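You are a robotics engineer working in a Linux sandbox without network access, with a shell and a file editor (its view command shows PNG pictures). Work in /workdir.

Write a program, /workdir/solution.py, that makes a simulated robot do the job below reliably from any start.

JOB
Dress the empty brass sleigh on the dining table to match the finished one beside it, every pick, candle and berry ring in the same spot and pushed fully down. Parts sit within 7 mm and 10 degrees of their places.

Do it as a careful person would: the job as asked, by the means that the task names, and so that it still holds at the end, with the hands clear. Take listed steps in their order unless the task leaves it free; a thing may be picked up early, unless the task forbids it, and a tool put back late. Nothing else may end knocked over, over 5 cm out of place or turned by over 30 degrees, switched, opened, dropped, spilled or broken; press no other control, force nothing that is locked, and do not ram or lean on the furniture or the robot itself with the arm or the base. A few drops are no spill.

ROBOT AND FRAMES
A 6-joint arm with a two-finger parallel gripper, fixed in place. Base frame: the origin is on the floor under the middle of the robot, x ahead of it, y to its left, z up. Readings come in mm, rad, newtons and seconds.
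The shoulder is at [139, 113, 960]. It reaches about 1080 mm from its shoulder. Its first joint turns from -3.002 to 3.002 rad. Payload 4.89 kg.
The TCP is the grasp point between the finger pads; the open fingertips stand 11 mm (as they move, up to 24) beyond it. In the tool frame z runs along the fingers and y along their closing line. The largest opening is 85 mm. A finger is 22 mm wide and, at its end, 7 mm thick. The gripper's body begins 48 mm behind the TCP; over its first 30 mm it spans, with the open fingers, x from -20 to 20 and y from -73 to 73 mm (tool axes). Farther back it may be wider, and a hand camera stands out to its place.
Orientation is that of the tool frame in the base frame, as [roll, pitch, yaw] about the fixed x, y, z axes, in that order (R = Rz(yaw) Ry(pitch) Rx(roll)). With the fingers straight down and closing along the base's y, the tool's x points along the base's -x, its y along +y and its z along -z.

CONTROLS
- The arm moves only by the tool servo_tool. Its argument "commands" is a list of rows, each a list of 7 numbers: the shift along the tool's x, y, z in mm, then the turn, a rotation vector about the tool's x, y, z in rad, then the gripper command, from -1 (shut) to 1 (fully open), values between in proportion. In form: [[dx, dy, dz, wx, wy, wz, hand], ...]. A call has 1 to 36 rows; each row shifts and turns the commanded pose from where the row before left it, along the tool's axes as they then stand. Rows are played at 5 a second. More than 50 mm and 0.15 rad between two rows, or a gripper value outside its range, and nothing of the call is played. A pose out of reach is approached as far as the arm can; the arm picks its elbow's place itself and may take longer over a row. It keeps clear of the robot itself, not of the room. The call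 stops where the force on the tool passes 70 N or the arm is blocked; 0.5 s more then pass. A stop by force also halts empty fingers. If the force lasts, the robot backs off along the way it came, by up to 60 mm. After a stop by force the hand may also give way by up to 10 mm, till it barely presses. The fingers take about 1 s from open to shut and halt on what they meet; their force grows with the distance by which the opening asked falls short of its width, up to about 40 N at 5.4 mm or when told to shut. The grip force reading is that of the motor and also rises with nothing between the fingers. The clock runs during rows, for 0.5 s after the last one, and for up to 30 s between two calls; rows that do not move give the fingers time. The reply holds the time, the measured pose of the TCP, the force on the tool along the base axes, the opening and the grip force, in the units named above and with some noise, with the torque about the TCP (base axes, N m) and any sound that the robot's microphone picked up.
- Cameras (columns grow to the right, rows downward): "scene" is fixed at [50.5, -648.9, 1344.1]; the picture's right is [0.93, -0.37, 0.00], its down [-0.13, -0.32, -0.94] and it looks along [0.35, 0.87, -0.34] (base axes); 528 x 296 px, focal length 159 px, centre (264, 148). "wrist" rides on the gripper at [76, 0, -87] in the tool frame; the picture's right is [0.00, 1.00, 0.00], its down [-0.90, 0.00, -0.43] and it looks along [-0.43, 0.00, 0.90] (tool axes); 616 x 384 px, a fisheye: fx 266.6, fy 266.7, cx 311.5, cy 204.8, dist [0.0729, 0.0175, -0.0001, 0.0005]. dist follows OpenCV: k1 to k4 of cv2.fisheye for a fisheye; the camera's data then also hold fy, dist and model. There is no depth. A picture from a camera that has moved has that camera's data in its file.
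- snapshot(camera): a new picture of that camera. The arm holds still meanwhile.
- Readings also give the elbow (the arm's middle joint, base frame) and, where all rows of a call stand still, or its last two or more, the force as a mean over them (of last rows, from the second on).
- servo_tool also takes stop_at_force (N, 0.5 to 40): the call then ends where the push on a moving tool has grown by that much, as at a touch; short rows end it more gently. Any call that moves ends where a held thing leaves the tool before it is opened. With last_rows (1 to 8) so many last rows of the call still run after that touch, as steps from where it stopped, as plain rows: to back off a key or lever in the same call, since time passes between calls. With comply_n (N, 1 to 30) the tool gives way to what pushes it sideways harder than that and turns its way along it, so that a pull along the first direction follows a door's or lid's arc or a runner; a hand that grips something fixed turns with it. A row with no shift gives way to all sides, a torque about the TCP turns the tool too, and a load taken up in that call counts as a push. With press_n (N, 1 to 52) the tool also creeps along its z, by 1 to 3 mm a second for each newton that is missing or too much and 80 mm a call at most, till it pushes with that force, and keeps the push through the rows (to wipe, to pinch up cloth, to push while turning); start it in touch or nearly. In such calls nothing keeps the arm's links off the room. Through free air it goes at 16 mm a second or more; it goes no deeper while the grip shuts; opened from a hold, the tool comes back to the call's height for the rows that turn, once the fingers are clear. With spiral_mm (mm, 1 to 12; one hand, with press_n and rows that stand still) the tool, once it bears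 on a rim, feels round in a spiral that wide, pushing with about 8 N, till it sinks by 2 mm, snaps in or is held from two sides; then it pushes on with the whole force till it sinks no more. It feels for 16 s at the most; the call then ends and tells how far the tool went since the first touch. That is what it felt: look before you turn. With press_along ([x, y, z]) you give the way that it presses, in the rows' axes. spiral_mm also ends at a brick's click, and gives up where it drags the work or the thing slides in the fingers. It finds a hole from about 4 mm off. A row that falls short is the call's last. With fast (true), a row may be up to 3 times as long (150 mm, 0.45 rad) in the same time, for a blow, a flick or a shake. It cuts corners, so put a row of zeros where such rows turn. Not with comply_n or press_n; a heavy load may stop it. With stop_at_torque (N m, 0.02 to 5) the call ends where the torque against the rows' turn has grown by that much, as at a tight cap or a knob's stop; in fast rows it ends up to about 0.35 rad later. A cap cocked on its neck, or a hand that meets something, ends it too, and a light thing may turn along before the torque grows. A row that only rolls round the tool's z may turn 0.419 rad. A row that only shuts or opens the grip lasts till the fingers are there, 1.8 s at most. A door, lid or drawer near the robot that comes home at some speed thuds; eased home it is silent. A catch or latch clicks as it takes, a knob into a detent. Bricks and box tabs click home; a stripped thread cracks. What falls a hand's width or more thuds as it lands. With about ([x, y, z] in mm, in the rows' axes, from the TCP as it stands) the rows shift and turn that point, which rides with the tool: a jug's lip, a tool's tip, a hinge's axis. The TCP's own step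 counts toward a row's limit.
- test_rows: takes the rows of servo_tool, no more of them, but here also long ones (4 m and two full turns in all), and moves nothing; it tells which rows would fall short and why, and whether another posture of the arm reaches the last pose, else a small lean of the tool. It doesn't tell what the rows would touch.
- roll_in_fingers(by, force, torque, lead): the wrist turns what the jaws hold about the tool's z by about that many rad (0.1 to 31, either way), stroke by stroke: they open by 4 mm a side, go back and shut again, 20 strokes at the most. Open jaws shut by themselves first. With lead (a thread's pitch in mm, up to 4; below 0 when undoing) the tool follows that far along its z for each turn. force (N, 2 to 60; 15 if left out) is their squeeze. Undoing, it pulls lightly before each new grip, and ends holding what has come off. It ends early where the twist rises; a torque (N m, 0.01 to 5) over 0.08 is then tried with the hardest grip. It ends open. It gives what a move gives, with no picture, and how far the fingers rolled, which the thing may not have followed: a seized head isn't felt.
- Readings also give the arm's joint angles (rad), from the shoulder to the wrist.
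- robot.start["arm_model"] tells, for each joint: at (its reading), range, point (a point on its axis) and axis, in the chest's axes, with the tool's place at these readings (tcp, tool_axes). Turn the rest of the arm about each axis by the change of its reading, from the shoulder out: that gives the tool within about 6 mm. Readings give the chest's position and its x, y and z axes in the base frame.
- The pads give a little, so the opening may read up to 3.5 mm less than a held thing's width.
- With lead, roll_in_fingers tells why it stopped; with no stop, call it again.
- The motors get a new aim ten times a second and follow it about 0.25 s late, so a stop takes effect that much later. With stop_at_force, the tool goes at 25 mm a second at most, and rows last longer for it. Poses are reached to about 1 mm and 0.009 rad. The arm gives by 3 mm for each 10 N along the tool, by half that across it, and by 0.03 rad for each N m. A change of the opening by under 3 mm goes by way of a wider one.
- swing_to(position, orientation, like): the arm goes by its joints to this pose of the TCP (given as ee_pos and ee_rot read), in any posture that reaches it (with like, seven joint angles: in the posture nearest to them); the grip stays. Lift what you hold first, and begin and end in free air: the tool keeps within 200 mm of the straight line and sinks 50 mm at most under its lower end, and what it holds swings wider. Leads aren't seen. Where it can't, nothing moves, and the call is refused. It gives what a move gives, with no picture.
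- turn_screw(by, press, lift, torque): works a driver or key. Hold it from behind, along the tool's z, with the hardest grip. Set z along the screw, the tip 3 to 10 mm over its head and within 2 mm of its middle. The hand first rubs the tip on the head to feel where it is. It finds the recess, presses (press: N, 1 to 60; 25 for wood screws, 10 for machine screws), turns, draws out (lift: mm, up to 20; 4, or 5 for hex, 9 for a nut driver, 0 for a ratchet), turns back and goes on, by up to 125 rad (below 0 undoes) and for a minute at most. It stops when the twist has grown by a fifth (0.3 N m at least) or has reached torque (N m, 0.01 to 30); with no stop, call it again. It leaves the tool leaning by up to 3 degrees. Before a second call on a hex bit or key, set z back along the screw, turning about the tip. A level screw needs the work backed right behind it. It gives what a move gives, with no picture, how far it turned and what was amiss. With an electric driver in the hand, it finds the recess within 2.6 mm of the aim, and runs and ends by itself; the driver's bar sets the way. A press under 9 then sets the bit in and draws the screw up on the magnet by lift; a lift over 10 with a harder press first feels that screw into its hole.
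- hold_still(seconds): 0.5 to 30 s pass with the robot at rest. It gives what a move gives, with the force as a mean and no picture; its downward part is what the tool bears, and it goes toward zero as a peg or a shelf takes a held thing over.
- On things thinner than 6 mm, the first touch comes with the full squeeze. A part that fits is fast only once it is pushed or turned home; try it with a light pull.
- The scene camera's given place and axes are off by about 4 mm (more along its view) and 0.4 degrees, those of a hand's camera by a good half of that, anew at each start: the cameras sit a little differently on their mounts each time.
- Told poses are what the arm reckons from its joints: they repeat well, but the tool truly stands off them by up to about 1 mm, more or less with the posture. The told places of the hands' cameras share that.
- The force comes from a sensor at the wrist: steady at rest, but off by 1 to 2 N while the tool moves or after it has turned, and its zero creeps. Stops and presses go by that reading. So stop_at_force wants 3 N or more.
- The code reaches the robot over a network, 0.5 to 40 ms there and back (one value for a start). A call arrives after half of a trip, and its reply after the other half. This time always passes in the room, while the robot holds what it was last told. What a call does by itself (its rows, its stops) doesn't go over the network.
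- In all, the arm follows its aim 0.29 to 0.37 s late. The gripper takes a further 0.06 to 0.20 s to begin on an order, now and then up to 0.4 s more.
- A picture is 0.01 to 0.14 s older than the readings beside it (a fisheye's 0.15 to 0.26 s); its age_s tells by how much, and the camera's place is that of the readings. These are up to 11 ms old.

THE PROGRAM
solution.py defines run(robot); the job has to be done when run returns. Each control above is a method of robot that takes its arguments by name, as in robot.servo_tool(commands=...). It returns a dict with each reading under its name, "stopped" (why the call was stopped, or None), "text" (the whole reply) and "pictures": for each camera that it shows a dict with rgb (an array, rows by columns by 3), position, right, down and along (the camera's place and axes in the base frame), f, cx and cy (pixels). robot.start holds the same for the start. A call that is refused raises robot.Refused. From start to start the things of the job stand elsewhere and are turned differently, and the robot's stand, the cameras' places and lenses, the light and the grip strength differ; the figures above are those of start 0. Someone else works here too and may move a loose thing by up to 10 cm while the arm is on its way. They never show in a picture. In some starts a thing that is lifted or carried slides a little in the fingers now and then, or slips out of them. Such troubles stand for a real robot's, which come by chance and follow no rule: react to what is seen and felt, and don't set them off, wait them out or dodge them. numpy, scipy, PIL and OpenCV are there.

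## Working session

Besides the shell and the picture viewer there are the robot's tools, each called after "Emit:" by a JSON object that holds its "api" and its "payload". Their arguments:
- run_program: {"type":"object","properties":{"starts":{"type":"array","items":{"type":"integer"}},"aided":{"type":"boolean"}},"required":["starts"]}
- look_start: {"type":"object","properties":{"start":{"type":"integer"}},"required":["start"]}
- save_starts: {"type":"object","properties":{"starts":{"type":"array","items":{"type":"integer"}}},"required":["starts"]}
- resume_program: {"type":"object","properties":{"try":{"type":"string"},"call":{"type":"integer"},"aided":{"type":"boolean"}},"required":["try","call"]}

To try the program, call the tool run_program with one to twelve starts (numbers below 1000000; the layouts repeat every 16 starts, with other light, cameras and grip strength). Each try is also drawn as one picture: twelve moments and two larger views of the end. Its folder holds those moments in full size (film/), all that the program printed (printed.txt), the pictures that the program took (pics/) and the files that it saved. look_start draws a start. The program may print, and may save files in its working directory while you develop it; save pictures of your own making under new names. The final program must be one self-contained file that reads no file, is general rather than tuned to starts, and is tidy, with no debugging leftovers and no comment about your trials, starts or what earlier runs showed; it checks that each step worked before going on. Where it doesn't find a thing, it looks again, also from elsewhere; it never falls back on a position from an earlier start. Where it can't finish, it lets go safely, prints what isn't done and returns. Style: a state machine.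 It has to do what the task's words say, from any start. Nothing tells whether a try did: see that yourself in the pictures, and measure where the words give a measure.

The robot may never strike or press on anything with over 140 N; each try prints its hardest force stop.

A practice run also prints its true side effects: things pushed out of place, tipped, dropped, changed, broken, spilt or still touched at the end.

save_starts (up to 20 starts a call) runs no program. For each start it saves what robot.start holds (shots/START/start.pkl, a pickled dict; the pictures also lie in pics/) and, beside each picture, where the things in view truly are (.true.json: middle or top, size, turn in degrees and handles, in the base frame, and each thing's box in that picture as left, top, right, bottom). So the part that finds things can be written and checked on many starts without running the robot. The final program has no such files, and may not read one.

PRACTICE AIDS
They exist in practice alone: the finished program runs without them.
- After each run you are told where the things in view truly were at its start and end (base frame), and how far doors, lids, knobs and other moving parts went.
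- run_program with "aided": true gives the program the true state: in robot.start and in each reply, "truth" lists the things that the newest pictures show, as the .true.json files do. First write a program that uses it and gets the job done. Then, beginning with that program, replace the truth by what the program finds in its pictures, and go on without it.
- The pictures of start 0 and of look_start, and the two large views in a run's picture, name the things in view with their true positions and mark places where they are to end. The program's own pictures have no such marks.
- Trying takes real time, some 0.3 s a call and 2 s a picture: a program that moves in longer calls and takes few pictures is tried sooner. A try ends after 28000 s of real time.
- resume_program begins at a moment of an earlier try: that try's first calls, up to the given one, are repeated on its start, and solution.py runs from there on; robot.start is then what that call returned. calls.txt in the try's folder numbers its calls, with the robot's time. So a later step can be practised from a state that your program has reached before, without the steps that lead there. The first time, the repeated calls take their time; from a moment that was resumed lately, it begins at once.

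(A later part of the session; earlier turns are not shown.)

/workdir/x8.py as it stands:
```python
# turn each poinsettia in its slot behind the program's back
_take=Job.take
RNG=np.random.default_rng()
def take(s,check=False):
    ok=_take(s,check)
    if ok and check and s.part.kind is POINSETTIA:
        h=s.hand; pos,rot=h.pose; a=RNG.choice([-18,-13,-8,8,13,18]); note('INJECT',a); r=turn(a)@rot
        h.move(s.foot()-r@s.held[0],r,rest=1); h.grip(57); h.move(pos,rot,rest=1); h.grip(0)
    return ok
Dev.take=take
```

View /workdir/runs/028_start10/film.png

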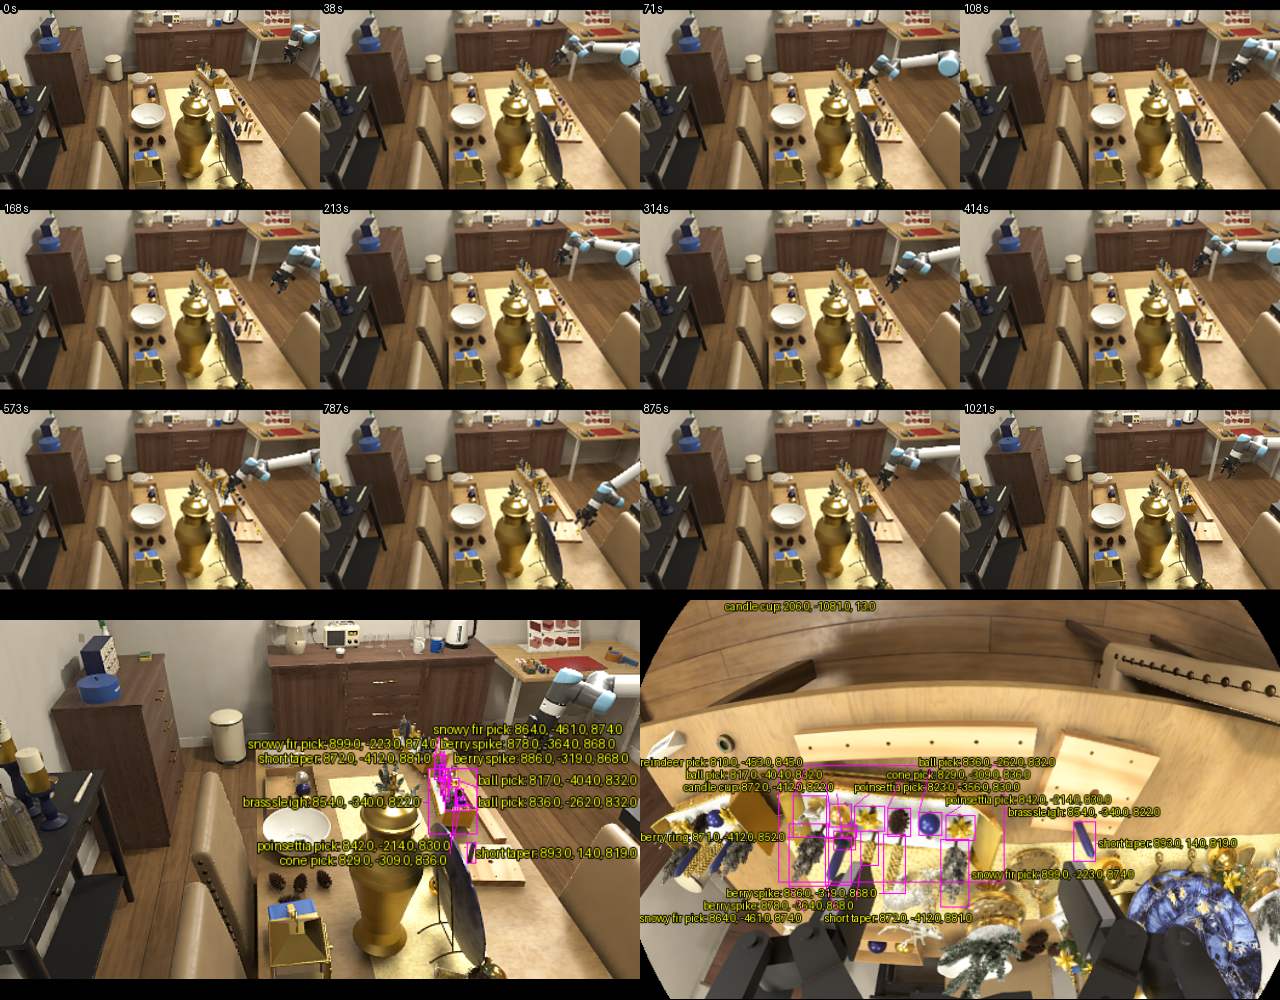

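```bash
cd /workdir; ls; grep -n "petals\|askew\|adjust" src/*.py dev.py x3.py x8.py; cat mk.sh; wc -l src/*.py
```

```text
ba.py
data.py
dev.py
devlib.py
e.py
ed.py
exp1.py
exp2.py
expbase.py
eye.pkl
eye.py
geo.py
lg.sh
lib.py
log.txt
mk.sh
mont.py
o1.txt
o2.txt
pairs.pkl
pics
runs
sh.py
shots
solution.py
src
src_v1
src_v2
src_v3
src_v4
src_v5
src_v6
src_v7
start0
t1.py
t10.py
t11.py
t12.py
t13.py
t14.py
t15.py
t16.py
t17.py
t18.py
t19.py
t2.py
t20.py
t21.py
t22.py
t23.py
t24.py
t25.py
t26.py
t27.py
t28.py
t29.py
t3.py
t30.py
t31.py
t32.py
t33.py
t34.py
t35.py
t36.py
t37.py
t38.py
t39.py
t4.py
t40.py
t41.py
t42.py
t5.py
t50.py
t51.py
t52.py
t53.py
t54.py
t55.py
t56.py
t57.py
t58.py
t59.py
t6.py
t60.py
t61.py
t62.py
t63.py
t64.py
t65.py
t66.py
t67.py
t68.py
t69.py
t7.py
t70.py
t71.py
t72.py
t73.py
t74.py
t75.py
t76.py
t77.py
t8.py
t9.py
v
x1.py
x2.py
x3.py
x4.py
x5.py
x6.py
x7.py
x8.py
src/a_head.py:115:    askew: float = 0.0  # how far it is turned there from facing as the sleigh does
src/f_parts.py:69:def petals(view, foot, yaw, half=17):
src/f_parts.py:75:def petals_turn(known, view, foot, yaw):
src/f_parts.py:76:    """How far a poinsettia whose petals are known is turned from a yaw."""
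src/f_parts.py:78:    scores = [cv2.matchTemplate(petals(view, foot, yaw + by, 20), known, cv2.TM_CCOEFF_NORMED,
src/j_job.py:37:        self.petals = None  # how a poinsettia looks before it is taken
src/j_job.py:54:        faults += [f"the turn of the {p.kind.name} in hole {p.hole + 1}" for p in self.parts if abs(p.askew) > 8]
src/j_job.py:392:                self.petals = petals(view, foot, part.yaw)
src/j_job.py:588:        if seated.kind is POINSETTIA and self.petals is not None:
src/j_job.py:589:            seated.askew = petals_turn(self.petals, view, foot, self.sleigh.yaw)
src/j_job.py:592:        return self.adjust if abs(seated.askew) > 4 and self.attempts["adjust", self.hole] < 4 else self.choose
src/j_job.py:594:    def adjust(self):
src/j_job.py:597:        self.attempts["adjust", self.hole] += 1
src/j_job.py:598:        stroke, swings = np.clip(-part.askew, -12, 12), np.arange(-30.0, 31.0, 2.0)
#!/bin/bash
cat src/*.py "$@" > solution.py; python3 -c "import ast;ast.parse(open('solution.py').read())"
  123 src/a_head.py
  194 src/b_geo.py
   58 src/c_hand.py
   81 src/d_foam.py
  105 src/e_plan.py
  186 src/f_parts.py
  134 src/g_fallen.py
   79 src/h_grasp.py
  634 src/j_job.py
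 1594 total
```

```bash
cd /workdir; cat dev.py; cat x3.py; cat x8.py; cat e.py | head -150
```

```text
# ======== development overlay
import pickle, sys, builtins
LOG = open('log.txt', 'w')
def note(*a): builtins.print(*[np.round(x, 2).tolist() if isinstance(x, np.ndarray) else round(x, 2) if isinstance(x, float) else x for x in a], file=LOG, flush=True)
print = note
class Logged:
    SKIP = ('t','ee_pos','ee_rot','wrist_force','wrist_torque','opening','grip_force','joint angles','elbow','chest position','chest axes',"joints allow a turn about the tool's z of")
    def __init__(s, robot):
        s.robot = robot; s.start = robot.start; s.Refused = robot.Refused; s.shots = []; s.n = 0; s.truth = robot.start.get('truth'); s.last = robot.start
    def who(s):
        f = sys._getframe(2); names = []
        while f and f.f_code.co_name != 'run':
            if f.f_code.co_name not in ('play', 'move', 'look', '<listcomp>', 'call'): names.append(f.f_code.co_name)
            f = f.f_back
        return '<'.join(names[:2])
    def __getattr__(s, name):
        def call(**k):
            r = getattr(s.robot, name)(**k); s.n += 1
            if name == 'test_rows': note('  #', s.n, r['text']); return r
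            extra = [l for l in r['text'].split('\n') if l.split(':')[0] not in s.SKIP]
            note('  #', s.n, s.who(), 't', r['t'], r['ee_pos'], r['ee_rot'], 'F', r['wrist_force'], 'T', r['wrist_torque'], 'w', r['opening'], r['grip_force'], r['stopped'] or '', extra or ''); s.last = r
            return r
        return call
    def snapshot(s, camera):
        r = s.robot.snapshot(camera=camera); s.n += 1; d = dict(r['pictures'][camera]); s.truth = r.get('truth')
        d.update(tag=s.who(), truth=s.truth, opening=s.last['opening'], call=s.n); note('  pic', len(s.shots), d['tag']); s.shots.append(d)
        return r
    def things(s, name): return [t for t in s.truth if t['name'] == name]
    def save(s): pickle.dump(s.shots, open('shots.pkl', 'wb'))
def _wrap(name, fmt):
    f = globals()[name]
    def g(*a, **k):
        r = f(*a, **k); who = sys._getframe(1).f_code.co_name
        m = fmt(who, a, r)
        if m: note(name, who, *m)
        return r
    globals()[name] = g
_wrap('sight_part', lambda w, a, r: w in ('locate', 'verify', 'shows', 'take', 'see_foot') and (a[1].name, r[0], r[1], 'off', apart(r[1], a[2])))
_wrap('find_tip', lambda w, a, r: ('exp', a[1], 'hole', a[2], 'seen', r))
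_wrap('fit_fallen', lambda w, a, r: (a[1].name, float(r[0]), 'head', r[1].head, 'axis', r[1].axis))
_wrap('grasps', lambda w, a, r: (len(r), [(g.tilt, g.final) for g in r[:6]], *((r[0].pose[0], r[0].pose[1][:, 2], r[0].pose[1][:, 1], r[0].contact) if r else ())))
_wrap('resting_pose', lambda w, a, r: (None,) if r is None else (r[0], r[1][:, 2], 'axis', r[1] @ a[1][1]))
_wrap('find_rings', lambda w, a, r: (np.array(r),))
_wrap('share_out', lambda w, a, r: ([(p.kind.name, round(s, 2)) for p, s in r],))
class Dev(Job):
    RARE = ('search', 'retrieve', 'lay_down', 'probe', 'straighten', 'dropped', 'follow')
def _state(name):
    def g(s, *a, **k):
        note('STATE', name, s.part and s.part.kind.name, s.hole, 'tries', s.tries, *(('tilt', s.tilt, 'lean', s.lean, 'held', s.held[0]) if s.held and name in ('insert', 'carry', 'release') else ()))
        if name in Dev.RARE: s.events.append(name[:4] + (':' + s.part.kind.name[-5:] if name in ('dropped', 'retrieve') else ''))
        if name == 'insert' and s.tries: s.misses += 1
        if name == 'retrieve' and s.hand.robot.truth:
            T = {t['name'] + str(np.round(t['centre'], -1)): t for d in s.hand.robot.shots[-15:] for t in d['truth'] if np.linalg.norm(t['centre'] - s.part.head) < 60 and t.get('tilt', 0) > 5}
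            note('TRUE', [(t['name'], t['centre'], t['tilt']) for t in T.values()], 'fit', s.part.foot + s.part.axis * s.part.kind.outline[-1][0] / 2, np.degrees(np.arccos(s.part.axis[2])))
        return getattr(Job, name)(s, *a, **k)
    setattr(Dev, name, g)
for _n in 'survey search locate retrieve lay_down twist grasp carry follow align straighten insert probe release verify dropped inspect'.split(): _state(_n)
def run(robot):
    r=Logged(robot); j=Dev(r); j.events=[]; j.misses=0; j.setup() if hasattr(j,'setup') else 0
    try: j.run(); builtins.print('done',[(k.name,h) for k,h in j.undone()],' '.join(j.events),'misses',j.misses,'t',r.last['t'])
    except Exception as e:
        import traceback; note(traceback.format_exc()); builtins.print('FAILED',repr(e),j.part and j.part.kind.name,len(j.undone()),j.events)
    r.save()
# turn each poinsettia in its slot behind the program's back
_take=Job.take
RNG=np.random.default_rng()
def take(s,check=False):
    ok=_take(s,check)
    if ok and check and s.part.kind is POINSETTIA:
        h=s.hand; pos,rot=h.pose; a=RNG.choice([-18,-13,-8,8,13,18]); note('INJECT',a); r=turn(a)@rot
        h.move(s.foot()-r@s.held[0],r,rest=1); h.grip(57); h.move(pos,rot,rest=1); h.grip(0)
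    return ok
Dev.take=take
from ed import *
sub('a_head.py','''    fallen: bool = False
''','''    askew: float = 0.0  # how far it is turned there from facing as the sleigh does
    fallen: bool = False
''')
sub('f_parts.py','''def fit_frame(local, seen, frame):''','''def petals(view, foot, yaw, half=17):
    """The light and shade of a poinsettia's head, as from above and upright at a yaw."""
    light = np.log(view.rgb[..., 1] + np.float32(8))
    return view.sample(patch(foot + 58 * UP, (half, half), 0.5, yaw), light - cv2.GaussianBlur(light, (0, 0), 6))


def petals_turn(known, view, foot, yaw):
    """How far a poinsettia whose petals are known is turned from a yaw."""
    turns = np.arange(-22.0, 23.0)
    scores = [cv2.matchTemplate(petals(view, foot, yaw + by, 20), known, cv2.TM_CCOEFF_NORMED,
                                mask=np.float32(disc(len(known)))).max() for by in turns]
    return turns[np.argmax(scores)] if max(scores) > 0.45 else 0.0


def fit_frame(local, seen, frame):''')
sub('j_job.py','''        self.target = None
''','''        self.target = None
        self.petals = None  # how a poinsettia looks before it is taken
''')
sub('j_job.py','''        for kind, hole in self.undone():
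            print(f"Not done: the {kind.name} in hole {hole + 1}.")
        if not self.undone():
            print("The sleigh is dressed." if self.stock else "Not done: all of the job.")
''','''        faults = [f"the {kind.name} in hole {hole + 1}" for kind, hole in self.undone()]
        faults += [f"the turn of the {p.kind.name} in hole {p.hole + 1}" for p in self.parts if abs(p.askew) > 8]
        for fault in faults if self.stock else ["all of the job"]:
            print(f"Not done: {fault}.")
        if self.stock and not faults:
            print("The sleigh is dressed.")
''')
sub('j_job.py','''        tcp = part.kind.tcp(part.foot, hand.rotation)
        hand.move(at(tcp, hand.position[2]))''','''        tcp, spare = part.kind.tcp(part.foot, hand.rotation), hand.opening - part.kind.width
        hand.move(at(tcp, hand.position[2]))''')
sub('j_job.py','''            return True
        self.let_go(16)
        return False''','''            return True
        self.let_go(spare)
        return False''')
sub('j_job.py','''            score, foot = sight_part([hand.look()], part.kind, part.foot, 12, part.hidden)
            if score < 0.2:
                break
            moved, part.foot = apart(foot, part.foot), foot
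''','''            view = hand.look()
            score, foot = sight_part([view], part.kind, part.foot, 12, part.hidden)
            if score < 0.2:
                break
            moved, part.foot = apart(foot, part.foot), foot
            if part.kind is POINSETTIA:
                self.petals = petals(view, foot, part.yaw)
''')
between('j_job.py','    def verify(self, slack=np.inf):','    def dropped(self):','''    def verify(self, slack=np.inf):
        """See that the part stands in its place. A poinsettia may have rolled in the fingers."""
        seated, view = self.seated(self.part.kind, self.hole), self.hand.look()
        score, foot = sight_part([view], seated.kind, seated.foot, 10, seated.hidden)
        self.parts.remove(self.part)
        if score < 0.22 or apart(foot, seated.foot) > slack:
            return self.search
        if seated.kind is POINSETTIA and self.petals is not None:
            seated.askew = petals_turn(self.petals, view, foot, self.sleigh.yaw)
        self.part = seated
        self.parts.append(seated)
        return self.adjust if abs(seated.askew) > 4 and self.attempts["adjust", self.hole] < 4 else self.choose

    def adjust(self):
        """Take the seated part again, and turn it in its hole as far as there is room for the fingers."""
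        part, tilt = self.part, 30
        self.attempts["adjust", self.hole] += 1
        stroke, swings = np.clip(-part.askew, -12, 12), np.arange(-30.0, 31.0, 2.0)
        rooms = np.min([self.room_to_set(self.place_yaw + swings + by, tilt) for by in (0, stroke / 2, stroke)], axis=0)
        first = self.place_yaw + swings[np.argmax(rooms - abs(swings) / 30)]
        if not (rooms.max() > -2 and self.travel(part.foot + part.kind.hover * UP, attitude(first, tilt)) and self.take()):
            return self.choose
        self.tilt, self.place_yaw = tilt, first + stroke
        rotation = attitude(self.place_yaw, tilt)
        self.hand.move(self.foot() - rotation @ self.held[0], rotation, pace=0.5)
        return self.release

''')
sub('j_job.py','''        if not (rooms.max() > -2 and self.travel(part.foot + part.kind.hover * UP, attitude(first, tilt)) and self.take()):
''','''        above = part.foot + part.kind.hover * UP
        if not (rooms.max() > -2 and self.travel(above, attitude(first, tilt)) and self.take()):
''')
```

```bash
cd /workdir; ls runs | tail -8; cat lg.sh; for r in runs/028*; do echo $r; grep -c "adjust" $r/log.txt; grep "INJECT" $r/log.txt; done
```

```text
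027_start122
027_start123
027_start124
027_start125
027_start25
028_start10
028_start13
028_start4
#!/bin/bash
# lg.sh RUN from-pattern nlines : compact log
awk -v p="$2" '$0~p{f=1} f{print}' runs/$1/log.txt | grep -v "^track\|  pic\|^\[{" | sed -e 's/stopped in row [0-9]*: the force on the tool changed.*/STOP/' -e "s/\['mean force.*\]'\]//" -e 's/ T \[[^]]*\]//' -e 's/\[-\?3\.1[0-9]*, /[/' | cut -c1-${4:-170} | head -$3
runs/028_start10
8
INJECT -13
INJECT -8
runs/028_start13
4
INJECT -8
INJECT 8
runs/028_start4
8
INJECT 13
INJECT 8
```

```bash
cd /workdir; cat src/a_head.py src/b_geo.py src/c_hand.py
```

```text
"""Dress the empty brass sleigh so that it matches the finished one beside it.

Lengths are in mm and in the base frame, angles in degrees, forces in newtons.
"""
from collections import Counter
from contextlib import suppress
from copy import copy
from dataclasses import dataclass, field
from itertools import product

import cv2
import numpy as np
from scipy.ndimage import binary_fill_holes, gaussian_filter, label
from scipy.optimize import least_squares, linear_sum_assignment, minimize
from scipy.spatial.transform import Rotation

UP = np.array([0.0, 0.0, 1.0])
SHOULDER = np.array([60.0, 0.0, 960.0])  # where the axes of the first two joints cross

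# Heights of the table, the racks and the sleigh's foam.
TABLE = 760.0
RACK_FLOOR = 765.3
RACK_TOP = 788.0
FOAM = 823.0
HOLE_MOUTH = 821.7
HOLE_FLOOR = 798.0

# The holes in the sleigh's own frame: x across it, y toward its tall back.
HOLES = np.array(list(product((-28.0, 28.0), np.arange(-120.0, 121.0, 48.0))))
EYELET_RADIUS = 5.5
BORE_RADIUS = 3.0
STEM_RADIUS = 2.8


@dataclass(frozen=True)
class Kind:
    """A sort of part. Heights count from its foot, the lower end of its axis."""
    name: str
    count: int
    colour: str
    outline: tuple  # pairs of height and radius
    grip: float  # height at which the TCP holds it
    width: float  # opening that holds it there
    mouth: float = HOLE_MOUTH  # where its foot meets what takes it
    seat: float = HOLE_FLOOR  # where its foot is when it is fully down
    lag: float = 0.0  # how far beyond the TCP the fingers cross its axis
    facing: bool = False  # whether its turn shows
    coloured: tuple = None  # outline of what has its colour, if that is not all of its head

    @property
    def hover(self):
        """A height for the TCP at which the fingers are clear of it."""
        return max(self.grip + 45, self.outline[-1][0] + 35)

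    @property
    def hold(self):
        """The height at which the pads bear on it."""
        return min(self.grip - 10, self.outline[-1][0] - 5)

    @property
    def waist(self):
        """The middle of its widest stretch."""
        widest = max(r for _, r in self.outline)
        return np.mean([h for h, r in self.outline if r == widest])

    def tcp(self, foot, rotation):
        """Where the TCP holds it as it stands."""
        return foot + self.grip * UP - self.lag * at(rotation[:, 2], 0)

    def slices(self, step=4.0, seen=False):
        """Heights and radii of the whole part, or of what shows in its colour."""
        heights, radii = zip(*(seen and self.coloured or self.outline))
        levels = np.union1d(heights, np.arange(heights[0], heights[-1], step))
        radii = np.interp(levels, heights, radii)
        keep = radii > (3 if seen and self.colour != "gold" else 0)
        return levels[keep], radii[keep]


BALL = ((0, 3), (31, 3), (33, 6), (35, 10), (41, 15.6), (50, 18), (59, 15.6), (65, 10), (68, 3.5))
CUP = Kind("candle cup", 2, "gold", ((0, 3), (24, 3), (25, 13.5), (49, 13.5)), 54, 27,
           coloured=((29, 13), (50, 13)))
TAPER = Kind("taper", 2, "blue", ((0, 9), (98, 9), (108, 3.1)), 85, 18, mouth=847, seat=827)
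TAPER_END = Kind("taper's end", 0, "blue", ((3, 8.7), (24, 8.7)), 0, 0)
RING = Kind("berry ring", 2, "wreath", ((0, 18), (10, 18)), 26, 36, mouth=935, seat=847, lag=9)
SPIKE = Kind("berry spike", 2, "gold", ((0, 3), (55, 3), (56, 8.5), (140, 8.5)), 135, 18)
FIR = Kind("fir", 2, "grey", ((0, 3), (47, 3), (58, 18), (75, 20), (110, 20), (135, 14), (153, 8)), 116, 39,
           coloured=((48, 6), (60, 16), (75, 19), (105, 17), (130, 11), (135, 6), (153, 4)))
REINDEER = Kind("reindeer", 1, "gold", ((0, 3), (24, 3), (25, 15), (60, 18), (95, 17)), 72, 35, facing=True,
                coloured=((0, 3), (24, 3), (25, 14.5), (34, 14.5)))
REINDEER_BODY = Kind("reindeer's body", 0, "silver", ((0, 3), (24, 3), (25, 14), (64, 14)), 0, 0)
CONE = Kind("cone", 1, "brown", ((0, 3), (29, 3), (40, 14), (52, 17), (65, 14), (77, 6)), 62, 35, lag=10)
BLUE_BALL = Kind("blue ball", 1, "blue", BALL, 60, 36, lag=12)
GOLD_BALL = Kind("gold ball", 1, "gold", BALL, 60, 36, lag=12)
POINSETTIA = Kind("poinsettia", 2, "petal", ((0, 3), (48, 3), (52, 22.5), (64, 22.5)), 68, 45, lag=10,
                  facing=True, coloured=((55, 18), (61, 18), (64, 8)))

# Within a row, what needs room for the fingers goes in before its neighbours.
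ORDER = (CUP, TAPER, RING, SPIKE, FIR, REINDEER, CONE, BLUE_BALL, GOLD_BALL, POINSETTIA)

# The slots of the two racks in their own frames: x away from the robot, y to its left.
RAIL = np.array([(0, y) for y in np.linspace(167, -167, 6)])
BLOCK = np.array([(-75, 40), (-75, -40), (0, 75), (0, 0), (0, -75), (75, 75), (75, 0), (75, -75)], float)
RACK_HALVES = ((96, 96), (26, 188))  # half the length and width of the block and of the rail


@dataclass(eq=False)
class Part:
    kind: Kind
    foot: np.ndarray
    hidden: float = TABLE  # the height below which it does not show
    yaw: float = 0.0
    axis: np.ndarray = field(default_factory=UP.copy)
    rack: int = None  # set while it stands in a rack
    hole: int = None  # set once it is in the sleigh
    askew: float = 0.0  # how far it is turned there from facing as the sleigh does
    fallen: bool = False
    refusals: int = 0  # how often no way to it was found

    @property
    def head(self):
        return self.foot + self.kind.waist * self.axis


# ---------------------------------------------------------------- geometry

def turn(yaw):
    """Rotation about the vertical."""
    return Rotation.from_euler("z", yaw, degrees=True).as_matrix()


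def attitude(yaw, tilt):
    """Tool rotation with level pads whose fingers lean by tilt toward yaw."""
    lean = Rotation.from_euler("y", -tilt, degrees=True).as_matrix()
    return turn(yaw) @ lean @ np.diag([-1.0, 1.0, -1.0])


def bearing(vector):
    return np.degrees(np.arctan2(vector[1], vector[0]))


def at(point, z):
    return np.array([point[0], point[1], z], float)


def apart(a, b):
    """Level distance."""
    return np.linalg.norm(np.asarray(a)[..., :2] - np.asarray(b)[..., :2], axis=-1)


def posture(position, rotation):
    """For a tool pose: the wrist's middle, the forearm's end, and the angle of the last joint."""
    wrist = position - 242 * rotation[:, 2]
    out = wrist - SHOULDER
    swing = np.radians(bearing(out)) - np.arcsin(min(1, 134 / np.hypot(*out[:2])))
    side = np.array([-np.sin(swing), np.cos(swing), 0])
    link = np.cross(rotation[:, 2], side)
    return wrist, wrist - 100 * link / np.linalg.norm(link) - 134 * side, bearing(link @ rotation * (-1, 1, 0))


def in_reach(position, rotation, spare=12.0):
    _, forearm, roll = posture(position, rotation)
    return np.linalg.norm(forearm - SHOULDER) < 817 - spare and abs(roll) < 172 - spare / 2


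def path(start, end, pace, turn_pace):
    """Poses from one to another, so many mm and rad apart, that keep the last joint within its range."""
    old, new = start[1][:, 2], end[1][:, 2]
    normal = np.cross(old, new)
    lean = normal * np.arctan2(np.linalg.norm(normal), old @ new) / (np.linalg.norm(normal) + 1e-12)
    roll = bearing(end[1][:, 0] @ Rotation.from_rotvec(lean).as_matrix() @ start[1])
    roll += 360 * round((posture(*end)[2] - posture(*start)[2] - roll) / 360)
    way, swing = end[0] - start[0], np.hypot(np.linalg.norm(lean), np.radians(roll))
    return [(start[0] + share * way, Rotation.from_rotvec(share * lean).as_matrix() @ start[1] @ turn(share * roll))
            for share in np.linspace(0, 1, 2 + int(max(np.linalg.norm(way) / pace, swing / turn_pace)))]


def ramp(value, low, high):
    return np.clip((value - low) / (high - low), 0, 1)


def disc(size):
    return cv2.getStructuringElement(cv2.MORPH_ELLIPSE, (size, size))


def true_edge(mask, rgb):
    """The mask, grown to where the colour is halfway between that inside and that outside it."""
    rgb = rgb.astype(np.float32)
    inside, outside = mask > 0.9, cv2.dilate(mask, np.ones((7, 7))) < 0.1
    fore, back = (cv2.blur(rgb * zone[..., None], (9, 9)) / (cv2.blur(np.float32(zone), (9, 9))[..., None] + 1e-6)
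                  for zone in (inside, outside))
    share = ((rgb - back) * (fore - back)).sum(axis=-1) / (((fore - back) ** 2).sum(axis=-1) + 100)
    rim = ~inside & (cv2.dilate(np.uint8(inside), np.ones((5, 5))) > 0)
    return np.where(rim, np.clip(share, mask, 1), mask)


def colour_classes(rgb, wood):
    """How much each pixel looks like each material, from 0 to 1."""
    logs = np.log((cv2.GaussianBlur(rgb.astype(np.float32), (0, 0), 0.6) + 8) / (wood + 8)).astype(np.float32)
    light, red, blue = logs[..., 1], logs[..., 0] - logs[..., 1], logs[..., 2] - logs[..., 1]
    neutral = ramp(blue, 0.1, 0.2) * ramp(blue, 0.6, 0.45) * ramp(red, -0.03, -0.1)
    green = ramp(red, -0.1, -0.2) * ramp(blue, 0.18, 0.1) * ramp(light, 0.1, -0.05)
    berry = ramp(red, 0.2, 0.35) * ramp(blue, -0.25, -0.1)
    return {
        "gold": ramp(blue, -0.1, -0.25),
        "petal": ramp(blue, -0.15, -0.8) * ramp(red, 0.16, 0.08),
        "blue": true_edge(ramp(blue, 0.45, 0.65), rgb),
        "brown": ramp(light, -0.7, -1.0) * ramp(red, -0.08, 0.0) * ramp(blue, -0.05, 0.05) * ramp(blue, 0.45, 0.3),
        "grey": neutral * ramp(light, 0.15, -0.1),
        "silver": neutral,
        "wreath": np.maximum(green, berry),
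    }


class View:
    """A picture of the wrist camera and the means to measure in it."""

    MOUNT = np.array([75.85, 0.0, -87.6])
    AXES = np.array([[0, 1, 0], [-0.9032, 0, -0.4293], [-0.4293, 0, 0.9032]])

    def __init__(self, picture, opening):
        self.rgb = picture["rgb"]
        self.opening = opening
        self.axes = Rotation.from_matrix(
            [picture["right"], picture["down"], picture["along"]]).as_matrix()
        self.rotation = self.axes.T @ self.AXES
        self.tcp = picture["position"] - self.rotation @ self.MOUNT
        self.origin = np.array(picture["position"], float)
        self.focal = np.array([picture["f"], picture["fy"]])
        self.centre = np.array([picture["cx"], picture["cy"]])
        self.dist = picture["dist"]
        self.colours = None

    def calibrate(self, shift, wood):
        """Correct the camera's place, and sort the pixels by colour relative to the table's."""
        self.origin = self.tcp + self.rotation @ (self.MOUNT + shift)
        self.colours = colour_classes(self.rgb, wood)
        hand = hand_balls(self.opening)[:, :3]
        free = np.ones(self.rgb.shape[:2], np.uint8)
        for side in (-1, 1):
            finger = hand[(side * hand[:, 1] > 0) & (hand[:, 2] > -76) & (abs(hand[:, 0]) < 21)]
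            knuckle = [(x, side * y, z) for x in (-19, 19) for y, z in ((7, -70), (self.opening / 2, -28))]
            for piece in (finger[finger[:, 2] > -30], np.vstack([finger[finger[:, 2] < -15], knuckle])):
                pixels = self.project(self.tcp + piece @ self.rotation.T).round().astype(np.int32)
                cv2.fillConvexPoly(free, cv2.convexHull(pixels), 0)
        self.colours["free"] = free.astype(np.float32)
        for name in self.colours:
            self.colours[name] *= free
        return self

    def bend(self, angle):
        return angle * np.polyval([*self.dist[::-1], 1], angle ** 2)

    def project(self, points):
        local = (points - self.origin) @ self.axes.T
        radius = np.hypot(local[..., 0], local[..., 1]) + 1e-9
        bent = self.bend(np.arctan2(radius, local[..., 2]))
        return self.centre + self.focal * local[..., :2] * (bent / radius)[..., None]

    def rays(self):
        """The line of sight of every pixel."""
        level = (np.dstack(np.meshgrid(*map(np.arange, self.rgb.shape[1::-1]))) - self.centre) / self.focal
        bent, angles = np.linalg.norm(level, axis=-1) + 1e-9, np.linspace(0, 1.6, 100)
        angle = np.interp(bent, self.bend(angles), angles)
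        return np.dstack([level * (np.sin(angle) / bent)[..., None], np.cos(angle)]) @ self.axes

    def sample(self, points, image=None):
        """The image at a two-dimensional array of points in space."""
        pixels = self.project(points).astype(np.float32)
        image = self.rgb if image is None else image
        return cv2.remap(image.astype(np.float32), pixels, None, cv2.INTER_LINEAR)

    def slide(self, point, z):
        """Where the line of sight through a point passes a height."""
        sight = point - self.origin
        return self.origin + sight * (z - self.origin[2]) / sight[2]


def patch(centre, half, step, yaw=0.0):
    """A level grid of points; its rows advance along yaw, its columns to the left."""
    ahead, left = (np.arange(-round(h / step), round(h / step) + 1) * step for h in half)
    axes = turn(yaw)
    return centre + ahead[:, None, None] * axes[:, 0] + left[None, :, None] * axes[:, 1]


def peak(score):
    return np.unravel_index(np.argmax(score), score.shape)


def table_colour(views):
    points = patch(np.array([800, -250, TABLE]), (130, 550), 6)
    pixels = np.concatenate([view.sample(points).reshape(-1, 3) for view in views]) + 1
    red, blue = pixels[:, 0] / pixels[:, 1], pixels[:, 2] / pixels[:, 1]
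    return np.median(pixels[(abs(red - 1.27) < 0.15) & (abs(blue - 0.67) < 0.11)], axis=0)


def camera_shift(views):
    """How far the camera sits off its told place, from the open fingers' outline."""
    steady = np.percentile([v.rgb[..., 0] for v in views], 70, axis=0)
    view = views[0]
    applied = view.rotation.T @ (view.origin - view.tcp) - View.MOUNT
    flanks = [([-11, s * 42.5, z], [0, -s, 0], [0, 0, 1])
              for s in (-1, 1) for z in (-14, -10, -6, -2)]
    ends = [([9, s * y, 9.3], [0, 0, 1], [0, 1, 0]) for s in (-1, 1) for y in (45, 46, 47, 48)]
    edge, outward, along = np.transpose(np.array(flanks + ends, float), (1, 0, 2))
    shift = np.zeros(3)
    for reach in (9, 2):
        steps = np.arange(-reach, reach, 0.1)
        probes = (edge - shift)[:, None] + steps[:, None] * outward[:, None]
        rise = np.gradient(view.sample(view.tcp + (probes + applied) @ view.rotation.T, steady), axis=1)
        seen = probes[np.arange(len(edge)), cv2.blur(rise, (9, 1)).argmax(axis=1)]
        normals = np.cross(seen - View.MOUNT, along)
        normals /= np.linalg.norm(normals, axis=1, keepdims=True)
        shift = least_squares(lambda s: ((edge - s - seen) * normals).sum(axis=1), shift,
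                              loss="cauchy", f_scale=0.3).x
    return shift


# ---------------------------------------------------------------- the arm

class Hand:
    """The gripper and its camera, moved along straight lines in the base frame."""

    def __init__(self, robot):
        self.robot = robot
        self.reply = robot.start
        self.command = 1.0
        self.calibration = None

    @property
    def position(self):
        return np.array(self.reply["ee_pos"], float)

    @property
    def rotation(self):
        return Rotation.from_euler("xyz", self.reply["ee_rot"]).as_matrix()

    @property
    def pose(self):
        return self.position, self.rotation

    @property
    def opening(self):
        return self.reply["opening"]

    def play(self, steps, **options):
        """Run steps of shift and turn; True unless something stopped them."""
        rows = [[*map(float, step), self.command] for step in steps]
        for first in range(0, len(rows), 36):
            self.reply = self.robot.servo_tool(commands=rows[first:first + 36], **options)
            if self.reply["stopped"]:
                return False
        return True

    def move(self, position, rotation=None, pace=35.0, rest=0, **options):
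        """Go to a pose at so many mm a row, then rest for some rows."""
        poses = path(self.pose, (position, self.rotation if rotation is None else rotation), pace, 0.12)
        steps = [[*(now.T @ (there - here)), *Rotation.from_matrix(now.T @ then).as_rotvec()]
                 for (here, now), (there, then) in zip(poses, poses[1:])]
        return self.play(steps + [[0] * 6] * rest, **options)

    def grip(self, width):
        self.command = float(np.clip(width / 42.5 - 1, -1, 1))
        self.play([[0] * 6] * 3)

    def calibrate(self, views, wood):
        """Learn the camera's true place from views with open fingers."""
        self.calibration = camera_shift(views), wood
        for view in views:
            view.calibrate(*self.calibration)

    def look(self):
        view = View(self.robot.snapshot(camera="wrist")["pictures"]["wrist"], self.opening)
        return view.calibrate(*self.calibration) if self.calibration else view
```

```bash
cd /workdir; cat src/j_job.py | sed -n 1,330p
```

```text
# ---------------------------------------------------------------- the job

# Where the foot is set down, try by try, along the line of sight and across it.
FEELERS = np.array([(0, 0, 0), (0, 0, 0), (-1.2, 0, 0), (1.2, 0, 0), (0, 1.2, 0), (0, -1.2, 0)]
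                   + [0.62 * np.sqrt(n) * turn(137.5 * n)[:, 0] * (1.2, 1, 0) for n in range(4, 32)])
ATTEMPTS = 8

# Where pictures are taken from: x and y from a thing's middle, height, yaw and tilt.
WIDE_LOOKS = [(640, y, 1080, 0, 15) for y in (-50, -300, -550)]
OVERHEAD_LOOKS = [(-50, y, 1010, 0, 15) for y in (-150, 0, 130, 250, 390)]
BLOCK_LOOKS = ((-20, -20, 1010, 20, 15), (-30, -100, 1010, 20, 20))
RAIL_LOOKS = ((0, 70, 980, 0, 20), (0, -70, 980, 0, 15))
CLOSE_LOOKS = ((-160, 120, 980, -20, 30), (-200, 20, 940, 0, 30), (-130, 0, 1000, 0, 15))


class Stuck(Exception):
    """The present step cannot be done."""


class Job:
    """A state machine: each state is a method that returns the next one."""

    def __init__(self, robot):
        self.hand = Hand(robot)
        self.sleigh = self.model = None
        self.racks, self.card, self.parts = [], [], []
        self.plan = []  # pairs of kind and hole, in the order of work
        self.attempts = Counter()
        self.before, self.stock = [], []  # views of the table, and its parts, as they were found
        self.wander = np.zeros(3)  # shifts the places that pictures are taken from
        self.part = self.hole = None
        self.held = None  # the held part's foot and axis in the tool frame
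        self.pivot = None  # the point of that axis that lies between the pads
        self.source = None  # the pose at which it was taken
        self.pick_yaw = self.place_yaw = self.tilt = None
        self.target = None
        self.petals = None  # how a poinsettia looks before it is taken
        self.tries = 0
        self.felt = False  # whether a touch has told the height of the held part's foot
        self.lean = np.array([-0.5, 0.0, 0.0])  # how far off the seen hole the foot goes in best

    def run(self):
        state = self.survey
        while state:
            try:
                state = state()
            except (Stuck, self.hand.robot.Refused) as reason:
                print(f"Trouble: {reason}.")
                if state in (self.survey, self.lay_down, self.inspect):
                    break
                self.part.refusals += 1
                state = self.lay_down if self.held else self.choose
        faults = [f"the {kind.name} in hole {hole + 1}" for kind, hole in self.undone()]
        faults += [f"the turn of the {p.kind.name} in hole {p.hole + 1}" for p in self.parts if abs(p.askew) > 8]
        for fault in faults if self.stock else ["all of the job"]:
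            print(f"Not done: {fault}.")
        if self.stock and not faults:
            print("The sleigh is dressed.")

    # What is where.

    def undone(self):
        return [(kind, hole) for kind, hole in self.plan
                if not any(p.kind is kind and p.hole == hole for p in self.parts)]

    def lost(self, kind):
        return kind.count - sum(p.kind is kind for p in self.parts)

    def seated(self, kind, hole):
        return Part(kind, self.sleigh.place(HOLES[hole], kind.seat), TAPER.mouth if kind is TAPER else FOAM, hole=hole)

    def pattern(self):
        return [Part(kind, self.model.place(HOLES[hole], kind.seat)) for kind, hole in self.plan]

    def open_holes(self):
        return [i for i in range(len(HOLES)) if all(p.hole != i for p in self.parts)]

    def shift_sleigh(self, frame):
        self.sleigh = frame
        for part in self.parts:
            if part.hole is not None:
                part.foot = frame.place(HOLES[part.hole], part.kind.seat)

    def track_sleigh(self, view):
        """Follow small shifts of the sleigh by the open holes near the hand; gives those that show."""
        near = [i for i in self.open_holes() if apart(HOLES[i], HOLES[self.hole]) < 110]
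        seen = {i: find_eyelet(view, self.sleigh.place(HOLES[i], FOAM)) for i in near}
        seen = {i: point for i, point in seen.items() if point is not None}
        if seen:
            self.shift_sleigh(fit_frame(HOLES[list(seen)], np.array(list(seen.values())), self.sleigh))
        return seen

    def follow_sleigh(self, views):
        placed = [p for p in self.parts if p.hole is not None and p.kind is not RING]
        self.shift_sleigh(find_again(views, self.sleigh, placed, HOLES[self.open_holes()]))

    def follow_racks(self, views):
        """Find a rack again by the parts that should be in it, while they are enough to go by."""
        for rack, (frame, slots) in enumerate(self.racks):
            parts = [p for p in self.parts if p.rack == rack and p is not self.part]
            moved = find_again(views, frame, parts) if len(parts) > 2 else frame
            self.racks[rack] = moved, slots
            for part in self.stock:
                if part.rack == rack:
                    part.foot = moved.place(frame.local(part.foot), part.foot[2])
                    part.yaw += moved.yaw - frame.yaw

    def find_lost(self, views, kind):
        """Add a part that has fallen to the known ones, if it shows. It may have fallen into its place."""
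        # Behind where a pick stood, something of its colour may have come to show; not so behind a ring.
        vacated = [part for part in self.stock if kind is RING and part.kind is RING]
        known = [part for part in self.stock if part not in vacated] + self.parts + self.pattern()
        ground = height_map(np.array(self.fixtures()))
        marked = [mark_new(view, old, kind, ground, known, vacated) for view, old in zip(views, self.before)]
        if part := find_fallen(marked, kind, ground, self.sleigh):
            upright = part.axis[2] > 0.9 or kind is RING
            places = [self.seated(*step) for step in self.undone() if step[0] is kind]
            home = [place for place in places if upright and np.linalg.norm(place.head - part.head) < 10]
            self.parts.append(home[0] if home else part)

    def fixtures(self):
        racks = [block(frame.origin, RACK_TOP, half=half, yaw=frame.yaw)
                 for (frame, _), half in zip(self.racks, RACK_HALVES)]
        return sleigh_blocks(self.sleigh) + sleigh_blocks(self.model) + racks

    def obstacles(self, without=None):
        # The table's own ornaments stand beyond the sleighs.
        blocks = self.fixtures() + self.card + [block(self.sleigh.origin + (330, 200, 0), 1150, half=(200, 400))]
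        for part in self.pattern():
            blocks += part_blocks(part.kind, part.foot, spare=4)
        for part in self.parts:
            if part is not without:
                blocks += part_blocks(part.kind, part.foot, part.axis)
        return np.array(blocks)

    def foot(self):
        return self.hand.position + self.hand.rotation @ self.held[0]

    def holding(self):
        return self.hand.opening > 9

    # Getting about.

    def travel(self, position, rotation, cruise=TABLE):
        """Take the hand, and what it holds, clear over everything to a pose; True if it gets there."""
        hand = self.hand
        balls = hand_balls(hand.opening)
        if self.held:
            balls = np.vstack([balls, part_balls(self.part.kind, *self.held)])
        poses = route(balls, hand.pose, (position, rotation), self.obstacles(self.part if self.held else None), cruise)
        if poses is None:
            raise Stuck("there is no clear way within reach")
        for pose in poses[:-1]:
            if len(path(hand.pose, pose, 2, 0.02)) > 2 and not hand.move(*pose):
                return False
        if hand.position[2] > position[2] + 5:
            return hand.move(position, rotation, pace=5, rest=2, stop_at_force=6)
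        return hand.move(position, rotation, rest=2)

    def look_from(self, position, rotation):
        self.hand.move(position, rotation, rest=2)
        return self.hand.look()

    def look_round(self, middle, stations):
        return [self.look_from(at(middle + (x, y, 0), z) + self.wander, attitude(yaw, tilt))
                for x, y, z, yaw, tilt in stations]

    def rise(self):
        """Take the hand up and back from the work, and open it if it is empty."""
        hand = self.hand
        self.travel(np.array([640, np.clip(hand.position[1], -550, -50), 1100]), attitude(0, 15), cruise=1000)
        if not self.held:
            hand.grip(85)

    def room(self, foot, lift, width, yaws, tilt):
        """How well the hand fits round the part at a place, for each yaw."""
        balls, blocks = hand_balls(width), near(self.obstacles(self.part), foot, 260)
        # The cup and the taper that a part goes onto are not in its way.
        blocks = blocks[(apart(blocks, foot) > 1) | (blocks[:, 4] > 0)]
        rooms = []
        for yaw in yaws:
            rotation = attitude(yaw, tilt)
            tcp = foot - rotation @ self.held[0] if self.held else self.part.kind.tcp(foot, rotation)
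            # Chairs stand to the left, so the wrist stays to the right of what is there.
            usable = in_reach(tcp + lift * UP, rotation) and (tcp[1] < 0 or yaw > 10)
            rooms.append(min(clearance(balls, (tcp, rotation), blocks), 7) if usable else -np.inf)
        return np.array(rooms)

    def whim(self):
        """How much chance may sway a choice, so that a step that fails is tried in another way."""
        return 0.7 * (self.attempts[self.part.kind, self.hole] - 1)

    def yaws(self, middle):
        """The yaws at which the hand may work, and what speaks against each."""
        swings = np.arange(-70.0, 71.0, 5.0) if self.part.kind is not REINDEER else np.zeros(1)
        return middle + swings, abs(swings) / 30 + self.whim() * np.random.rand(len(swings))

    def room_to_set(self, yaws, tilt):
        kind = self.part.kind
        return self.room(self.seated(kind, self.hole).foot, kind.mouth - kind.seat + 25, kind.width + 6, yaws, tilt)

    def placings(self, tilt):
        """The yaws for setting the part, and the merit of each."""
        yaws, flaws = self.yaws((self.sleigh.yaw + 90) % 180 - 90)
        return yaws, self.room_to_set(yaws, tilt) - flaws

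    def choose_approach(self):
        """Set the tilt, and the yaws for taking and for setting the part; gives the room for taking it."""
        part, kind = self.part, self.part.kind
        way = part.foot - self.seated(kind, self.hole).foot
        pick, flaws = self.yaws((part.yaw + 45) % 90 - 45 if kind is REINDEER else bearing(way + (600, 0, 0)))
        best, choice = -np.inf, None
        for tilt in (30, 35, 40, 45):
            room = self.room(part.foot, kind.hover - kind.grip + 5, kind.width + 16, pick, tilt)
            place, put = self.placings(tilt)
            twists = np.ceil((abs(self.lacking_turn(pick[:, None], place)) - 2.5) / 90)
            merits = (room - flaws)[:, None] + put - 4 * twists - tilt / 5
            i, j = peak(merits)
            if merits[i, j] > best:
                best, choice = merits[i, j], (tilt, pick[i], place[j], room[i])
        if choice is None:
            raise Stuck(f"the {kind.name} or its place is out of reach")
        self.tilt, self.pick_yaw, self.place_yaw, room = choice
        self.place_yaw += (self.lacking_turn(self.pick_yaw, self.place_yaw) + 2.5) % 5 - 2.5
        return room

    def resting_pose(self, held):
        """Where a part so held can be laid down on the open table round the rail, or None."""
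        rail = at(self.racks[1][0].origin, TABLE)
        blocks, edge = self.obstacles(self.part), block(rail - (172, 0, 0), 1000, half=(100, 900))
        spots = patch(rail + (24, -130, 0), (48, 330), 12).reshape(-1, 3)
        return resting_pose(self.part.kind, held, spots[level_gaps(spots, blocks).min(axis=1) > 25], blocks, edge)

    def held_at(self, pose):
        return (self.part.foot - pose[0]) @ pose[1], self.part.axis @ pose[1]

    def close(self, pivot):
        """Shut the fingers on the part; True if it is held."""
        self.hand.grip(0)
        self.source, self.pivot, self.tries, self.felt = self.hand.pose, pivot, 0, False
        return self.holding()

    def take(self, check=False):
        """Go down round the standing part from above it and close on it; True if it is held."""
        hand, part = self.hand, self.part
        tcp, spare = part.kind.tcp(part.foot, hand.rotation), hand.opening - part.kind.width
        hand.move(at(tcp, hand.position[2]))
        there = hand.move(tcp, pace=5, rest=1, stop_at_force=6)
        if there and check:
            score, foot = sight_part([hand.look()], part.kind, part.foot, 8, part.hidden)
            there = score > 0.2 and abs((foot - part.foot) @ hand.rotation[:, 1]) < 6
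        pivot = (at(part.foot, tcp[2]) - tcp) @ hand.rotation
        if there and self.close(pivot) and (not check or abs(hand.opening - part.kind.width) < 9):
            self.held = self.held_at((at(tcp, hand.position[2]), hand.rotation))
            return True
        self.let_go(spare)
        return False

    def let_go(self, spare):
        """Open by so much more than the part is wide, and rise clear of it."""
        hand = self.hand
        hand.grip(self.part.kind.width + spare)
        self.held = None
        hand.move(hand.position + 30 * UP, pace=8, rest=1)

    def hover_height(self):
        """The height at which the foot shows clear of what it is to enter."""
        kind = self.part.kind
        eye = attitude(0, self.tilt) @ (View.MOUNT - self.held[0])
        return kind.mouth + (2 + 9.5 * eye[2] / -eye[0] if kind.mouth == HOLE_MOUTH else 9)

    def lacking_turn(self, pick_yaw, place_yaw):
        """How far a part that is taken and set at these yaws would be from facing as the sleigh does."""
        lack = self.sleigh.yaw - self.part.yaw - (place_yaw - pick_yaw)
        return self.part.kind.facing * ((lack + 180) % 360 - 180)

    # The states.

    def survey(self):
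        """Look over the table, and find both sleighs and the racks."""
        hand = self.hand
        self.attempts["survey"] += 1
        if self.attempts["survey"] > 5:
            raise Stuck("the sleighs and their parts cannot be made out")
        self.wander = np.random.uniform((-30, -40, 0), (10, 40, 20)) * (self.attempts["survey"] > 1)
        hand.grip(85)
        hand.move(at(hand.position, 1150))
        hand.move(np.array([600, -100, 1150]), attitude(0, 10))
        wide = self.look_round(np.zeros(3), WIDE_LOOKS)
        hand.calibrate(wide, table_colour(wide))
        sleigh = face_right_way(wide, find_sleigh(wide))
        overhead = self.look_round(sleigh.origin, OVERHEAD_LOOKS)
        eyelets = {i: find_eyelet(overhead[1], hole, 6) for i, hole in enumerate(sleigh.place(HOLES, FOAM))}
        eyelets = {i: point for i, point in eyelets.items() if point is not None}
        if len(eyelets) < 8:
            return self.survey
        self.sleigh = fit_frame(HOLES[list(eyelets)], np.array(list(eyelets.values())), sleigh)
        self.racks, model = find_racks(wide, sleigh), find_model(wide[1:], sleigh)
        of_racks = self.look_round(self.racks[0][0].origin, BLOCK_LOOKS)
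        of_racks += self.look_round(self.racks[1][0].origin, RAIL_LOOKS)
        of_model = self.look_round(model.origin, CLOSE_LOOKS)
        self.before = wide + overhead + of_racks + of_model
        hand.calibrate(self.before, table_colour(wide))
        if not (self.read_pattern(wide[1:] + of_model, model) and self.take_stock(wide[:2] + of_racks)):
            return self.survey
        self.add_rings(self.before, 0.25)
        self.stock = list(self.parts)
        return self.choose

    def add_rings(self, views, least):
        rings = find_rings(views[1:3] + views[-4:], [self.sleigh, self.model], least)
        self.parts += [Part(RING, foot) for foot in rings[:self.lost(RING)]]

    def read_pattern(self, views, model):
        """Plan the work after the finished sleigh, far row first; True if all of it shows."""
        levels = {k: (k.seat, 857 if k is TAPER else FOAM) for k in ORDER if k not in (CUP, RING)}
        # Its end walls look like golden parts, so it may have been found one hole too far along.
        frames = [face_right_way(views, Frame(model.place((0, y), 0), model.yaw)) for y in (-48, 0, 48)]
        self.model, pattern = max(((frame, share_out(views[1:], frame.place(HOLES, 0), levels)) for frame in frames),
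                                  key=lambda fit: sum(score for _, score in fit[1]))
        self.card = card_blocks(views, self.model)
        self.plan = [(kind, hole) for hole, (part, _) in enumerate(pattern)
                     for kind in ((CUP, TAPER, RING) if part.kind is TAPER else (part.kind,))]
        far_side = np.sign(turn(self.sleigh.yaw)[0, 0])
        self.plan.sort(key=lambda step: (-far_side * HOLES[step[1], 0], ORDER.index(step[0])))
        return min(score for _, score in pattern) > 0.22

    def take_stock(self, views):
        """See which part stands in which slot of the racks; True if all of them show."""
        stock = share_out(views, np.concatenate([frame.place(slots, 0) for frame, slots in self.racks]),
```

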